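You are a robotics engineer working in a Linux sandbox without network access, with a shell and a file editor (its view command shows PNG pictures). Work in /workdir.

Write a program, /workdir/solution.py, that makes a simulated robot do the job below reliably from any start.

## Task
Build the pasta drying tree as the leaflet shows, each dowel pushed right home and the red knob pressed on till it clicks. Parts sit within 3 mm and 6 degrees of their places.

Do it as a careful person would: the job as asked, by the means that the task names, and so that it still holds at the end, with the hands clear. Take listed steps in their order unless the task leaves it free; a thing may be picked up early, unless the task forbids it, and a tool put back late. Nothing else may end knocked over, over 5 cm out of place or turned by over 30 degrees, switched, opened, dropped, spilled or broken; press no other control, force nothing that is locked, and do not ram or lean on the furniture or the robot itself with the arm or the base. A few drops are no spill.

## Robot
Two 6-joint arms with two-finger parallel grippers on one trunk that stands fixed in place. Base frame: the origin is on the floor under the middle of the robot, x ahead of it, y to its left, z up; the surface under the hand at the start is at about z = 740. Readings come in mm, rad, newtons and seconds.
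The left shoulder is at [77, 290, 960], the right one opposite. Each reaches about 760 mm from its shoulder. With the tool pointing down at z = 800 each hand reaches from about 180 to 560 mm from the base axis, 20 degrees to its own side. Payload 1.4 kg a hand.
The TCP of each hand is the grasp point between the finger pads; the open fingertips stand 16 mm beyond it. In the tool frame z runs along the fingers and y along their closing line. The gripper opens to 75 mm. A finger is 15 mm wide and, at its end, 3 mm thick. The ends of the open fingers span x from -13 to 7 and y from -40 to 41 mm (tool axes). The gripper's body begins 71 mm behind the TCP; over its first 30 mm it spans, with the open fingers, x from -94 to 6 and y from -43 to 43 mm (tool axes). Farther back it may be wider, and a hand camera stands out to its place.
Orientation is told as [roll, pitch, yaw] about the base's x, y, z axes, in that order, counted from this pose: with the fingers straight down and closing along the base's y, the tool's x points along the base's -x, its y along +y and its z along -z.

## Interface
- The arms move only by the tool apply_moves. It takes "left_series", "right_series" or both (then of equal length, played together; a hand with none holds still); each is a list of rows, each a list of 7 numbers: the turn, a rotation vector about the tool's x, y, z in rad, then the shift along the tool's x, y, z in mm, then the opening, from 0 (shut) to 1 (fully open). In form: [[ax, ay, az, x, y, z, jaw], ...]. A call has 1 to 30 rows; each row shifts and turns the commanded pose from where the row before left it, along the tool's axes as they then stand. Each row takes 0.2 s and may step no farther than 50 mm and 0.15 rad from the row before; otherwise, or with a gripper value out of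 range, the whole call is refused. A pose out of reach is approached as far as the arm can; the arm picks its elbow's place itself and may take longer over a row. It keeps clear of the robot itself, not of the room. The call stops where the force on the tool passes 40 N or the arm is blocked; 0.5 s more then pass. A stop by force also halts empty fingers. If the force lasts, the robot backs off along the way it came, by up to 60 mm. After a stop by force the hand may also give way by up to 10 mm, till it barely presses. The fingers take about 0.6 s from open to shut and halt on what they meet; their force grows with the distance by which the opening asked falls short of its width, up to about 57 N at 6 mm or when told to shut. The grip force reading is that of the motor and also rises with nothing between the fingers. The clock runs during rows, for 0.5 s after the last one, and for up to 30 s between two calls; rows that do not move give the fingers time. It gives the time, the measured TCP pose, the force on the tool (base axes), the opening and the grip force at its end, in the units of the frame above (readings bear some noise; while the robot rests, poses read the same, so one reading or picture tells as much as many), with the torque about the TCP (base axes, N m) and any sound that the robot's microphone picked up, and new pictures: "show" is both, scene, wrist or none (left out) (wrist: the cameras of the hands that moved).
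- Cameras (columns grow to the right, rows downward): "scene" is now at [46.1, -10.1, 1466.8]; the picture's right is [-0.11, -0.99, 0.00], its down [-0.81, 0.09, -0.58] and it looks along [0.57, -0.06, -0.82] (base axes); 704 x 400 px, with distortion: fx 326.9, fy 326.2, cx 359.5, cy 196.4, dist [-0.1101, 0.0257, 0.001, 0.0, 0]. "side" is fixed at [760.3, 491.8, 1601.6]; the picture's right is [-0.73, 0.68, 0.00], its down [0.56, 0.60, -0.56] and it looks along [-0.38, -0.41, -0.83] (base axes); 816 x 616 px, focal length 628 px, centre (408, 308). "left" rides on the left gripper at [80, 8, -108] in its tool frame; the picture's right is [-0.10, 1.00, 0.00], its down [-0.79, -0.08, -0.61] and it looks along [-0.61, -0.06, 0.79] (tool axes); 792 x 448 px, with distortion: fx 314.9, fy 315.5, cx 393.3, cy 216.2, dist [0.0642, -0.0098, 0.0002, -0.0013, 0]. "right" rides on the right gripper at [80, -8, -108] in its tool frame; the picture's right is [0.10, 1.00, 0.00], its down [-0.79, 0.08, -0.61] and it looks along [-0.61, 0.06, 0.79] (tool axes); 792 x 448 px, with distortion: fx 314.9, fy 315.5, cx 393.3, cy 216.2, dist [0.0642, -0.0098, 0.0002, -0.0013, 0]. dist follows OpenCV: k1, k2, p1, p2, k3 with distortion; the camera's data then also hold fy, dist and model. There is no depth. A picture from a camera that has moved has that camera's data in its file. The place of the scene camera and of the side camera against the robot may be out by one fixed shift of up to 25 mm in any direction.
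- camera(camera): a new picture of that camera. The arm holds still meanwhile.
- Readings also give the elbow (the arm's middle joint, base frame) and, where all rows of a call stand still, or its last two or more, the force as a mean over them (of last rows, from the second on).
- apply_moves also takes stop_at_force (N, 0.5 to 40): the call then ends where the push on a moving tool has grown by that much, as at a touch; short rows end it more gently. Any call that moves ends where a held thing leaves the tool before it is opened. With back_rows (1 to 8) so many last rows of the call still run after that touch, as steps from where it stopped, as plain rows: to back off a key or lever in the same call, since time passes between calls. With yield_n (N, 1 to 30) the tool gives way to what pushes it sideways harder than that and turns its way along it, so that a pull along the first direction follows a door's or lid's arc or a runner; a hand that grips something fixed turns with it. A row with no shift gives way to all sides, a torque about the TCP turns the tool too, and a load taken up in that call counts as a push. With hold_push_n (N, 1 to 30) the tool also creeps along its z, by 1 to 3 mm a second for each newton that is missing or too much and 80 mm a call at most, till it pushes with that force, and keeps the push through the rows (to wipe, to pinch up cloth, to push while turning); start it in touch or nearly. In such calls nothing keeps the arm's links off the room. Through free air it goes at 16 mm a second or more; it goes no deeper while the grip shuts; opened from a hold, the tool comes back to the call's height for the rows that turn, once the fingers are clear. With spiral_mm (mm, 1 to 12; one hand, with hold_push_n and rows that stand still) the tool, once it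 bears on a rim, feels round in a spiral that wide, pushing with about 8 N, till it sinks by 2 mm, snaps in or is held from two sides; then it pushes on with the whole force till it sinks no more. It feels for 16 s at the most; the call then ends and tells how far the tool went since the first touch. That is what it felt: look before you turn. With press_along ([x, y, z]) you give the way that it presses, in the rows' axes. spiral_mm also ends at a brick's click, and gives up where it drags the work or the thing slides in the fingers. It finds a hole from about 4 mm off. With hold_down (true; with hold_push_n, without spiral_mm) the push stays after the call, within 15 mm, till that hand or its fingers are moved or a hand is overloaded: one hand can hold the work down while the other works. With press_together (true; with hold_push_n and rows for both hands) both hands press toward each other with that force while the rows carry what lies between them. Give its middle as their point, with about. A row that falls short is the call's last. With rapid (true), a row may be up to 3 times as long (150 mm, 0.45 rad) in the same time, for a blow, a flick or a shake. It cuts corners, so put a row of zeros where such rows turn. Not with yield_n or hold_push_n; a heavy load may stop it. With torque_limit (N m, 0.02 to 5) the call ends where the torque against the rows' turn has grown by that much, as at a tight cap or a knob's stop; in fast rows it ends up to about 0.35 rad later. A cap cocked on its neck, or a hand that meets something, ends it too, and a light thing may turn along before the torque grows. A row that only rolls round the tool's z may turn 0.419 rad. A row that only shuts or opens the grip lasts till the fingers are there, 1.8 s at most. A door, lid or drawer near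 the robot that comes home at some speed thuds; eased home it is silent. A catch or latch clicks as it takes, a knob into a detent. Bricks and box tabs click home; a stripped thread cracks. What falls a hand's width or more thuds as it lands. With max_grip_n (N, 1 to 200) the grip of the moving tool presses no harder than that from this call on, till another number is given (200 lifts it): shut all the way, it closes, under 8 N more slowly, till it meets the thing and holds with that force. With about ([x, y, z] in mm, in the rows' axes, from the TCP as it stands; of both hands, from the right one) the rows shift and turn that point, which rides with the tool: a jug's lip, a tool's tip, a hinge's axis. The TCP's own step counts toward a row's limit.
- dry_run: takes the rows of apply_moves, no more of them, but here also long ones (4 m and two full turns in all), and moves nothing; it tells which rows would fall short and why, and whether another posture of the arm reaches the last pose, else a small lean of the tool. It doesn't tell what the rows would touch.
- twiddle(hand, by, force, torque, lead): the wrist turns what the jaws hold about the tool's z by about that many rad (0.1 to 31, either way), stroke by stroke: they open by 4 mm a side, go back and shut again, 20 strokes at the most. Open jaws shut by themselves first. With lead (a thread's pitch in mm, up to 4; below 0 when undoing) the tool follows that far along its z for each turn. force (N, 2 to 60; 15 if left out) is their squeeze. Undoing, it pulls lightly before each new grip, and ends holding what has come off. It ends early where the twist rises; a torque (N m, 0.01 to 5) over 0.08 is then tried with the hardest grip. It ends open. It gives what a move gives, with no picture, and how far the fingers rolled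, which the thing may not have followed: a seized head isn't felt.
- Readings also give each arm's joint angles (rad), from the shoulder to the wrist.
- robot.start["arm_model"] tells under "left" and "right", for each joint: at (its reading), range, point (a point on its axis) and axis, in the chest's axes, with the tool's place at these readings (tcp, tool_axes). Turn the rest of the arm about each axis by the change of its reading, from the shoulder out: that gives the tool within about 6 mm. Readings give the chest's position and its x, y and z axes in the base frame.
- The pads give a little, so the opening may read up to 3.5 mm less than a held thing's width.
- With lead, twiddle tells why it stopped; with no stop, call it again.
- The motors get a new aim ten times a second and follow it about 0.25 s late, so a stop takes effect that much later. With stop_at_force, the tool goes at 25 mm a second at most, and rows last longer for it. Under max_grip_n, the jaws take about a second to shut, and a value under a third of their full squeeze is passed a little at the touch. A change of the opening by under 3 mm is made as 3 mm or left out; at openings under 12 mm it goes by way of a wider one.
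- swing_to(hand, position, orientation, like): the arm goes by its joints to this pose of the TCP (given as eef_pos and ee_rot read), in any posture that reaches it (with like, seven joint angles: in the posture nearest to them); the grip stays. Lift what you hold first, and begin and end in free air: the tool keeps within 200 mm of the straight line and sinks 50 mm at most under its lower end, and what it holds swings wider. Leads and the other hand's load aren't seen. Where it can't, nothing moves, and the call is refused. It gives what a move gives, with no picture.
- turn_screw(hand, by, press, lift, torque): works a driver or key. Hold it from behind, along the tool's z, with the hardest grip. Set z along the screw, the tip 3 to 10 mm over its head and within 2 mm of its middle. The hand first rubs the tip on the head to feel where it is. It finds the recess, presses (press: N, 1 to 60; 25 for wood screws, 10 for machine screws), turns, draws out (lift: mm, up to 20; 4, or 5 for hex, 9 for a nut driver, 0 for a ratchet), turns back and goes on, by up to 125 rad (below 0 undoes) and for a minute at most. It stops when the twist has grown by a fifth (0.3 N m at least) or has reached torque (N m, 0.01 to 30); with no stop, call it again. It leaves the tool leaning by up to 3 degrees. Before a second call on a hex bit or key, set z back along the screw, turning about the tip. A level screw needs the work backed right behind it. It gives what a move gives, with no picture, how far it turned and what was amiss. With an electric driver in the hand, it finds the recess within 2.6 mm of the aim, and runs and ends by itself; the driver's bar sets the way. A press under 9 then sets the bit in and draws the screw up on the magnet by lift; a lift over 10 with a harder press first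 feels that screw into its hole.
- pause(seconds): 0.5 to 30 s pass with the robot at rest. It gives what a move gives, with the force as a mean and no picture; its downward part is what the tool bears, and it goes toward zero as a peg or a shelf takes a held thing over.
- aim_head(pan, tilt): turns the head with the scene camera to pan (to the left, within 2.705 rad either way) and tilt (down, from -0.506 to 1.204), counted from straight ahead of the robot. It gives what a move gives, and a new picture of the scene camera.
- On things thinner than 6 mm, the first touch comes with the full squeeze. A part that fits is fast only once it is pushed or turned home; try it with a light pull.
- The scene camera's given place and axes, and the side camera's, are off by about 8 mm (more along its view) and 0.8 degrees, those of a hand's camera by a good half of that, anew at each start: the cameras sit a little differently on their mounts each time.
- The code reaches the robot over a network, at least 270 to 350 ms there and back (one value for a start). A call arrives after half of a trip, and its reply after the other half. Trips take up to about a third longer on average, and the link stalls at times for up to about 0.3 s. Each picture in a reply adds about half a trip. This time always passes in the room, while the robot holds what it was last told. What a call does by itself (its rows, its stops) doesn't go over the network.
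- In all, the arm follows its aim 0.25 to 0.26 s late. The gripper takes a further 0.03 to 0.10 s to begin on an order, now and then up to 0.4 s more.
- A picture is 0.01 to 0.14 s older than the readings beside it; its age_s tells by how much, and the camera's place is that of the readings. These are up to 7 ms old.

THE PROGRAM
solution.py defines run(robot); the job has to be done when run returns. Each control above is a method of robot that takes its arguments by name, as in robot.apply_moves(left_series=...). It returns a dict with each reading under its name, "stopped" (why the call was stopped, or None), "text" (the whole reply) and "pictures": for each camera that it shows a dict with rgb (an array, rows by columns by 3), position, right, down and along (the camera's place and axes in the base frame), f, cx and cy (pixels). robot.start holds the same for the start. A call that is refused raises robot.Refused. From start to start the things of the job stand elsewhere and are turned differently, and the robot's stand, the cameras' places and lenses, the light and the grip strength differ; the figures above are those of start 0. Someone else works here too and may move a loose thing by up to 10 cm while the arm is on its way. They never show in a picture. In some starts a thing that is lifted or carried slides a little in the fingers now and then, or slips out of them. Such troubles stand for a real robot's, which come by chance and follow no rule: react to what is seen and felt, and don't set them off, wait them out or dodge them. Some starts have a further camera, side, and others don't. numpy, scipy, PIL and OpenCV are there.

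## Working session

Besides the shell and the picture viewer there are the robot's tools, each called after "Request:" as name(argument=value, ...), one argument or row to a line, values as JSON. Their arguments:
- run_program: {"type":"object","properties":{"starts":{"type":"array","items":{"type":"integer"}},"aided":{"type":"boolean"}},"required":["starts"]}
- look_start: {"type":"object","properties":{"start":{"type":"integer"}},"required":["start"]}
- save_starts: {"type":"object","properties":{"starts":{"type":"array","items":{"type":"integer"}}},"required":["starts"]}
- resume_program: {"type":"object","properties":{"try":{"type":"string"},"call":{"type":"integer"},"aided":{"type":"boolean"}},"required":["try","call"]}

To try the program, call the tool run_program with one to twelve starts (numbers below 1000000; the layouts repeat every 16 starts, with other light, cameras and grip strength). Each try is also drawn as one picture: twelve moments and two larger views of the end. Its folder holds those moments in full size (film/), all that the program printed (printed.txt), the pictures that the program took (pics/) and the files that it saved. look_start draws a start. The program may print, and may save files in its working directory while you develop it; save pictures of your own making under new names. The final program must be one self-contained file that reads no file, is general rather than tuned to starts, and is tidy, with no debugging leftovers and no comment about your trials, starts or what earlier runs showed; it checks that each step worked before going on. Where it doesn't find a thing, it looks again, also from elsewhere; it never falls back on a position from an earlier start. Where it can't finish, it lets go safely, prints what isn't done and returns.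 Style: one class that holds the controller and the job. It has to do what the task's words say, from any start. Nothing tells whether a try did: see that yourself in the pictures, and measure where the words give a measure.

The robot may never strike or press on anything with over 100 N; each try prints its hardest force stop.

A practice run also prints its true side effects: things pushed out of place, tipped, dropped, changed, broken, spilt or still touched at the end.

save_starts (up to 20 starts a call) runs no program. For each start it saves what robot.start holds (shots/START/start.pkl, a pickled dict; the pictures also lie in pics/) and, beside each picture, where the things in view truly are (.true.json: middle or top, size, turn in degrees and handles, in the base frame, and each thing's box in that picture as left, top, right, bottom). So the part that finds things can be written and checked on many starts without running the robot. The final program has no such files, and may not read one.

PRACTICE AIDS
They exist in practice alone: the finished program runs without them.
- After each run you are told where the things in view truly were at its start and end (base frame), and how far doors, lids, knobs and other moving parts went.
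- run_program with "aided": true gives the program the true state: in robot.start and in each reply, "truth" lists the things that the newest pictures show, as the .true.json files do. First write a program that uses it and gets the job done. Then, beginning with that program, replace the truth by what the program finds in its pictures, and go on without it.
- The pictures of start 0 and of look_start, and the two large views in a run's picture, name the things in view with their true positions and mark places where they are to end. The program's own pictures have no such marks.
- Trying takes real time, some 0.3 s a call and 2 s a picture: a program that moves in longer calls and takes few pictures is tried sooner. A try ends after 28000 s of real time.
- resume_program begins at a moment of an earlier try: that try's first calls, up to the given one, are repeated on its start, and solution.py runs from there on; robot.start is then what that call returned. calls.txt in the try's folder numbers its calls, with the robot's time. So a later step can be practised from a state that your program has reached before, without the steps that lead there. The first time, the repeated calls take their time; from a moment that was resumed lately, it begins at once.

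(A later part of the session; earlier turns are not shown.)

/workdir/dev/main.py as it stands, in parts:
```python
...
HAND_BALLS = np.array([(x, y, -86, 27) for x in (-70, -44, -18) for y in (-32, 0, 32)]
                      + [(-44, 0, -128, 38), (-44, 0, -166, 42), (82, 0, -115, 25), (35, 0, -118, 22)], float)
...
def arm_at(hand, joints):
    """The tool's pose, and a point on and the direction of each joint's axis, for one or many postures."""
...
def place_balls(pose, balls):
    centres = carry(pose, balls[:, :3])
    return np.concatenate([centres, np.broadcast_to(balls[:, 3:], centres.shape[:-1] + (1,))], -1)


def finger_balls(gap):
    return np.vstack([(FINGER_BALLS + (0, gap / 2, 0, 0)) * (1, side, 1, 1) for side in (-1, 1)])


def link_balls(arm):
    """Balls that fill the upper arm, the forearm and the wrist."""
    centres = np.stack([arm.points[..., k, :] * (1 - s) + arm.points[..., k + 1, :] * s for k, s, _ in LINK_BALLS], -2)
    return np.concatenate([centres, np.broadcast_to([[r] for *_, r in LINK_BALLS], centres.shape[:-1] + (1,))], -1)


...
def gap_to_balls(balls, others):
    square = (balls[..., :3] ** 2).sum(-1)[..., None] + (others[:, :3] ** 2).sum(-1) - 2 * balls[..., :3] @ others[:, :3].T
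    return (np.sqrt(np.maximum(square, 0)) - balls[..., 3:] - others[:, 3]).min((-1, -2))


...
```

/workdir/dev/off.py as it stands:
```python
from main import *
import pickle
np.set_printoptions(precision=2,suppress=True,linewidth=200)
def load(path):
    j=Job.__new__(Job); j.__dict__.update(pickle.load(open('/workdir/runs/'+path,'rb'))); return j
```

Request:
run_program(
  starts=[7],
  aided=true,
)

```text
start 7: the program ran to its end; ended at 53 s after 127 calls; force stops 0; side effects: none; picture: runs/024_start7/film.png
truly, at the start (base frame, mm): pegged foot bar middle [445.0, 172.0, 768.0], turned -161.0 degrees; cross bar middle [511.0, -222.0, 755.0], turned -117.0 degrees; plain post middle [289.0, 24.0, 800.0], turned -126.0 degrees; drilled post middle [236.0, -247.0, 828.0], turned -137.0 degrees; dowel middle [233.0, 371.0, 761.0], turned -94.0 degrees; dowel middle [272.0, 368.0, 761.0], turned -94.0 degrees; dowel middle [312.0, 366.0, 761.0], turned -94.0 degrees; dowel middle [352.0, 363.0, 761.0], turned -94.0 degrees; dowel middle [392.0, 360.0, 761.0], turned -94.0 degrees; dowel middle [432.0, 358.0, 761.0], turned -94.0 degrees; dowel middle [472.0, 355.0, 761.0], turned -94.0 degrees; dowel middle [512.0, 353.0, 761.0], turned -94.0 degrees; top knob middle [360.0, -371.0, 758.0], turned 38.0 degrees; dowel rest middle [372.0, 362.0, 751.0], turned -94.0 degrees
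truly, at the end (base frame, mm): pegged foot bar middle [445.0, 172.0, 768.0], turned -161.0 degrees; cross bar middle [511.0, -222.0, 755.0], turned -117.0 degrees; plain post middle [289.0, 24.0, 800.0], turned -126.0 degrees; drilled post middle [236.0, -247.0, 828.0], turned -137.0 degrees; dowel middle [233.0, 371.0, 761.0], turned -94.0 degrees; dowel middle [272.0, 368.0, 761.0], turned -94.0 degrees; dowel middle [312.0, 366.0, 761.0], turned -94.0 degrees; dowel middle [352.0, 363.0, 761.0], turned -94.0 degrees; dowel middle [392.0, 360.0, 761.0], turned -94.0 degrees; dowel middle [432.0, 358.0, 761.0], turned -94.0 degrees; dowel middle [472.0, 355.0, 761.0], turned -94.0 degrees; dowel middle [512.0, 353.0, 761.0], turned -94.0 degrees; top knob middle [360.0, -371.0, 758.0], turned 38.0 degrees; dowel rest middle [372.0, 362.0, 751.0], turned -94.0 degrees
left hand would fall short: row 9, 10, 11 (row 9: the arm would meet the other arm; short by 9.0 mm and 0.035 rad; no clear posture reaches the last pose from here)
right hand would fall short: row 10, 11 (row 10: the arm would meet the other arm; short by 10.0 mm and 0.035 rad; another posture of the arm reaches the last pose)
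```

```bash
cd /workdir/dev; cat > dry.py <<'E'
from off import *
import re
D=pickle.load(open('/workdir/runs/024_start7/dry.pkl','rb'))
def parts(hand,q,gap):
    arm=arm_at(hand,q); return place_balls(arm.tool,finger_balls(gap)),place_balls(arm.tool,HAND_BALLS[:-2]),place_balls(arm.tool,HAND_BALLS[-2:]),link_balls(arm)
res=[]
for d in D:
    m=[int(x) for x in re.findall(r'row (\d+): the arm would meet',d['text'])]
    other=re.findall(r'row (\d+): (?!the arm would meet)([^;]*)',d['text'])
    k=min(m)-2 if m else None
    L,R=parts('left',d['Q']['left'],8),parts('right',d['Q']['right'],38)
    g=np.array([[[gap_to_balls(L[a][i],R[b][i]) for b in range(3)] for a in range(3)] for i in range(21)])
    G=g.reshape(21,-1).min(1)
    res.append((k,G,d['par'],other))
res.sort(key=lambda r:-(99 if r[0] is None else r[0]))
for k,G,p,o in res:
    print(tuple(int(v) for v in p),'F',None if k is None else 2*k, 'gap before/at',(G[:k].min().round() if k else '',G[k].round()) if k is not None else G.min().round(),[(2*int(a)-4,b[:12]) for a,b in o])
E
python3 dry.py | sed 's/np.float64//g' | cut -c1-130
```

```text
(0, 105, -45, 68, 0, 135, 50, 0) F None gap before/at -2.0 []
(3, 95, -45, 68, -15, 175, 40, -30) F None gap before/at -29.0 []
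(0, 95, 0, 44, 0, 175, 50, 15) F None gap before/at -27.0 []
(3, 95, 0, 60, 15, 175, 40, -15) F None gap before/at -23.0 []
(3, 85, 0, 68, -15, 175, 40, -15) F None gap before/at -17.0 []
(7, 85, -90, 68, -32, 115, 40, 0) F None gap before/at -14.0 []
(7, 85, 0, 60, 15, 115, 50, -30) F None gap before/at -29.0 []
(7, 95, -45, 68, 0, 175, 20, -15) F None gap before/at -33.0 []
(7, 75, 0, 60, -15, 135, 40, -30) F None gap before/at -26.0 []
(3, 105, 0, 60, 15, 175, 40, -15) F None gap before/at -31.0 [(40, 'joint 5 at i')]
(7, 85, 0, 68, -15, 115, 20, -15) F None gap before/at -44.0 []
(3, 105, -90, 52, 32, 135, 40, 15) F None gap before/at -25.0 []
(0, 95, -45, 68, 0, 175, 50, 0) F None gap before/at -2.0 []
(3, 105, 0, 44, 0, 115, 20, 0) F None gap before/at -53.0 []
(0, 95, 0, 36, 15, 135, 50, 15) F None gap before/at -51.0 []
(3, 95, 0, 52, 15, 115, 50, 0) F None gap before/at -45.0 []
(3, 75, -45, 60, 15, 175, 40, 0) F None gap before/at -33.0 []
(3, 75, -90, 68, -32, 175, 40, -15) F None gap before/at -37.0 []
(7, 105, -45, 60, 15, 135, 30, 15) F None gap before/at -11.0 []
(7, 75, -45, 68, -15, 135, 40, -15) F None gap before/at -35.0 []
(0, 105, 0, 36, 15, 175, 30, 15) F None gap before/at -50.0 []
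(3, 85, 0, 52, 0, 135, 40, -30) F None gap before/at -30.0 []
(0, 105, -90, 52, -32, 175, 40, 15) F None gap before/at -5.0 []
(0, 105, -90, 60, 32, 115, 30, 15) F None gap before/at -19.0 []
(3, 95, -90, 68, 32, 135, 30, 15) F None gap before/at -15.0 []
(0, 95, -90, 44, 32, 115, 50, 15) F None gap before/at -39.0 []
(3, 95, 0, 60, 15, 115, 20, -15) F None gap before/at -48.0 []
(7, 105, -90, 52, 32, 135, 50, -15) F None gap before/at -46.0 []
(7, 75, -90, 36, -32, 175, 20, -30) F None gap before/at -55.0 []
(7, 105, -90, 60, 32, 175, 40, 15) F None gap before/at -5.0 []
(7, 95, -45, 68, 0, 175, 20, -30) F None gap before/at -37.0 []
(3, 75, 0, 52, 15, 175, 40, 0) F None gap before/at -34.0 []
(7, 105, -45, 52, 15, 175, 30, 15) F None gap before/at -15.0 []
(0, 105, -90, 68, -32, 135, 20, -15) F None gap before/at -20.0 []
(0, 95, 0, 44, -15, 175, 20, -30) F None gap before/at -40.0 []
(0, 95, -45, 52, -15, 175, 30, 15) F None gap before/at -22.0 []
(7, 85, 0, 52, 0, 135, 50, -15) F None gap before/at -28.0 []
(3, 95, 0, 60, 0, 135, 20, -15) F None gap before/at -47.0 []
(0, 95, 0, 60, 0, 135, 50, -15) F None gap before/at -29.0 []
(3, 105, -45, 68, -15, 135, 20, 0) F None gap before/at -6.0 []
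(7, 105, -90, 60, -32, 115, 30, 15) F None gap before/at -2.0 []
(3, 95, -45, 52, -15, 175, 50, 15) F None gap before/at -9.0 []
(7, 95, 0, 68, 15, 135, 40, -15) F None gap before/at -31.0 []
(0, 85, 0, 44, -15, 135, 40, -15) F None gap before/at -49.0 []
(7, 95, -45, 68, 15, 115, 50, -30) F None gap before/at -36.0 []
(3, 75, 0, 44, 15, 175, 50, -15) F None gap before/at -29.0 []
(3, 105, -90, 52, -32, 175, 50, -15) F None gap before/at -41.0 []
(3, 105, -45, 36, 15, 175, 50, -30) F 40 gap before/at ((-29.0), (-33.0)) []
(3, 95, -45, 60, 0, 175, 20, -15) F 40 gap before/at ((-45.0), (-41.0)) []
(3, 85, -45, 68, 15, 175, 20, -30) F 40 gap before/at ((-36.0), (-39.0)) []
(7, 85, 0, 36, 0, 175, 40, -30) F 38 gap before/at ((-32.0), (-40.0)) []
(3, 85, -45, 60, -15, 115, 40, -15) F 38 gap before/at ((-40.0), (-47.0)) []
(7, 105, 0, 52, 0, 135, 50, -30) F 38 gap before/at ((-30.0), (-28.0)) []
(3, 95, 0, 60, 15, 175, 20, -30) F 36 gap before/at ((-32.0), (-35.0)) []
(7, 105, 0, 44, 0, 175, 40, -30) F 36 gap before/at ((-26.0), (-27.0)) []
(3, 95, 0, 36, -15, 135, 50, -30) F 36 gap before/at ((-33.0), (-35.0)) []
(0, 85, -90, 60, 32, 175, 50, 15) F 34 gap before/at ((-17.0), (21.0)) []
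(0, 95, -90, 52, -32, 175, 50, -30) F 34 gap before/at ((-39.0), (-44.0)) []
(0, 95, -45, 68, -15, 135, 30, -30) F 34 gap before/at ((-33.0), (-34.0)) []
(7, 95, -90, 52, 32, 175, 50, 0) F 34 gap before/at ((-30.0), (-32.0)) []
(7, 75, -45, 60, 15, 135, 30, -15) F 32 gap before/at ((-39.0), (-43.0)) []
(7, 75, 0, 60, -15, 115, 30, -15) F 32 gap before/at ((-37.0), (-44.0)) []
(3, 95, 0, 36, 15, 135, 50, -15) F 32 gap before/at ((-34.0), (-38.0)) []
(0, 75, -45, 68, 0, 175, 30, -30) F 30 gap before/at ((-33.0), (-31.0)) []
(0, 85, -45, 36, 0, 135, 50, 15) F 30 gap before/at ((-29.0), (-30.0)) []
(3, 85, -45, 68, -15, 135, 20, -15) F 30 gap before/at ((-43.0), (-42.0)) []
(0, 105, -90, 44, 32, 175, 40, 0) F 30 gap before/at ((-38.0), (-39.0)) []
(7, 75, 0, 36, 15, 135, 40, -30) F 30 gap before/at ((-33.0), (-27.0)) []
(0, 75, 0, 44, 15, 135, 50, 0) F 28 gap before/at ((-36.0), (-31.0)) []
(3, 105, 0, 36, -15, 175, 30, -30) F 28 gap before/at ((-33.0), (-30.0)) []
(0, 105, 0, 60, 15, 135, 20, -30) F 28 gap before/at ((-33.0), (-35.0)) []
(0, 95, -90, 52, 32, 175, 50, -30) F 28 gap before/at ((-36.0), (-29.0)) []
(0, 85, -45, 44, 0, 175, 30, -30) F 28 gap before/at ((-37.0), (-31.0)) []
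(3, 85, -45, 44, 0, 115, 40, 0) F 28 gap before/at ((-45.0), (-51.0)) []
(3, 105, 0, 52, 0, 135, 30, 0) F 28 gap before/at ((-39.0), (-39.0)) []
(3, 95, -90, 44, -32, 175, 40, -15) F 28 gap before/at ((-38.0), (-46.0)) []
(0, 95, -45, 44, -15, 175, 20, -15) F 26 gap before/at ((-45.0), (-42.0)) []
(0, 105, -90, 52, 32, 115, 50, 0) F 26 gap before/at ((-38.0), (-37.0)) []
(3, 75, -90, 68, -32, 175, 20, -15) F 26 gap before/at ((-35.0), (-37.0)) []
(3, 95, 0, 60, -15, 115, 30, 0) F 26 gap before/at ((-33.0), (-35.0)) []
(7, 105, -45, 60, -15, 135, 20, -15) F 24 gap before/at ((-39.0), (-28.0)) []
(0, 95, -45, 36, 0, 115, 40, 15) F 24 gap before/at ((-43.0), (-37.0)) []
(7, 95, -90, 60, 32, 135, 50, -30) F 24 gap before/at ((-38.0), (-36.0)) []
(3, 75, -90, 36, -32, 175, 40, 0) F 22 gap before/at ((-34.0), (-45.0)) []
(0, 95, -90, 68, 32, 135, 50, -15) F 22 gap before/at ((-36.0), (-29.0)) []
(0, 105, 0, 44, 0, 115, 40, 15) F 22 gap before/at ((-25.0), (-29.0)) []
(0, 105, -45, 44, 15, 115, 40, -30) F 22 gap before/at ((-33.0), (-38.0)) []
(7, 105, -90, 36, 32, 135, 40, -30) F 20 gap before/at ((-40.0), (-38.0)) []
(7, 105, -90, 44, 32, 115, 40, 15) F 20 gap before/at ((-30.0), (-29.0)) []
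(7, 95, 0, 60, -15, 115, 20, 0) F 20 gap before/at ((-24.0), (-34.0)) []
(3, 105, 0, 36, 15, 135, 30, -15) F 20 gap before/at ((-36.0), (-40.0)) []
(7, 95, -90, 44, 32, 135, 40, -15) F 18 gap before/at ((-35.0), (-32.0)) []
(3, 85, 0, 36, 15, 115, 40, 0) F 18 gap before/at ((-27.0), (-34.0)) []
(7, 105, -90, 36, -32, 175, 40, -30) F 18 gap before/at ((-16.0), (-25.0)) []
(0, 75, -90, 60, 32, 115, 50, 0) F 18 gap before/at ((-33.0), (-22.0)) []
(0, 95, -90, 44, 32, 115, 50, 0) F 18 gap before/at ((-34.0), (-27.0)) []
(0, 75, -90, 44, 32, 135, 50, -15) F 18 gap before/at ((-30.0), (-26.0)) []
(7, 85, -90, 60, 32, 135, 40, -30) F 18 gap before/at ((-37.0), (-33.0)) []
(7, 85, -45, 52, -15, 115, 30, -30) F 18 gap before/at ((-38.0), (-42.0)) []
(7, 85, -90, 44, -32, 175, 20, -30) F 16 gap before/at ((-29.0), (-38.0)) []
(3, 105, -45, 52, 0, 115, 20, 0) F 16 gap before/at ((-37.0), (-36.0)) []
(0, 75, -45, 36, -15, 135, 30, -30) F 16 gap before/at ((-40.0), (-50.0)) []
(7, 75, -45, 68, 15, 115, 20, -30) F 16 gap before/at ((-36.0), (-31.0)) []
(0, 95, -90, 44, -32, 135, 40, 0) F 16 gap before/at ((-25.0), (-27.0)) []
(7, 105, 0, 44, 0, 115, 20, -15) F 16 gap before/at ((-39.0), (-38.0)) []
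(0, 75, -90, 44, -32, 115, 50, -15) F 16 gap before/at ((-30.0), (-40.0)) []
(7, 95, -45, 44, -15, 115, 20, -30) F 14 gap before/at ((-37.0), (-40.0)) []
(7, 95, -90, 36, -32, 175, 20, 0) F 14 gap before/at ((-20.0), (-26.0)) []
(3, 85, -90, 52, 32, 175, 20, 0) F 14 gap before/at ((-27.0), (-33.0)) []
(7, 95, -90, 36, 32, 175, 20, 0) F 14 gap before/at ((-35.0), (-34.0)) []
(7, 95, -90, 36, -32, 175, 20, 0) F 14 gap before/at ((-20.0), (-26.0)) []
(0, 105, -90, 60, 32, 115, 30, -30) F 14 gap before/at ((-47.0), (-47.0)) []
(0, 95, -90, 52, -32, 135, 40, -15) F 14 gap before/at ((-17.0), (-26.0)) []
(3, 95, 0, 36, -15, 115, 20, 0) F 14 gap before/at ((-42.0), (-44.0)) []
(3, 85, -90, 52, 32, 135, 30, 0) F 12 gap before/at ((-35.0), (-31.0)) []
(7, 95, -90, 68, 32, 115, 30, -30) F 12 gap before/at ((-47.0), (-37.0)) []
(3, 95, -90, 36, -32, 115, 40, 15) F 10 gap before/at ((-13.0), (-23.0)) []
(3, 85, -90, 60, -32, 135, 20, -15) F 10 gap before/at ((-29.0), (-33.0)) []
(0, 105, -90, 44, -32, 135, 30, 0) F 10 gap before/at ((-14.0), (-27.0)) []
(0, 105, -90, 36, -32, 135, 30, -15) F 10 gap before/at ((-23.0), (-37.0)) []
(3, 105, -90, 44, 32, 115, 30, -15) F 8 gap before/at ((-36.0), (-45.0)) []
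(3, 105, -90, 68, 32, 135, 20, -15) F 8 gap before/at ((-33.0), (-38.0)) []
(0, 105, -90, 52, -32, 115, 30, -15) F 6 gap before/at ((-6.0), (-21.0)) []
(7, 105, -90, 52, -32, 115, 30, -15) F 6 gap before/at ((-5.0), (-19.0)) []
(7, 95, -90, 36, 32, 115, 20, 0) F 4 gap before/at ((-31.0), (-42.0)) []
(7, 105, -90, 36, 32, 115, 20, 0) F 4 gap before/at ((-31.0), (-42.0)) []
(7, 105, -90, 36, 32, 115, 20, -30) F 2 gap before/at ((-16.0), (-30.0)) []
```

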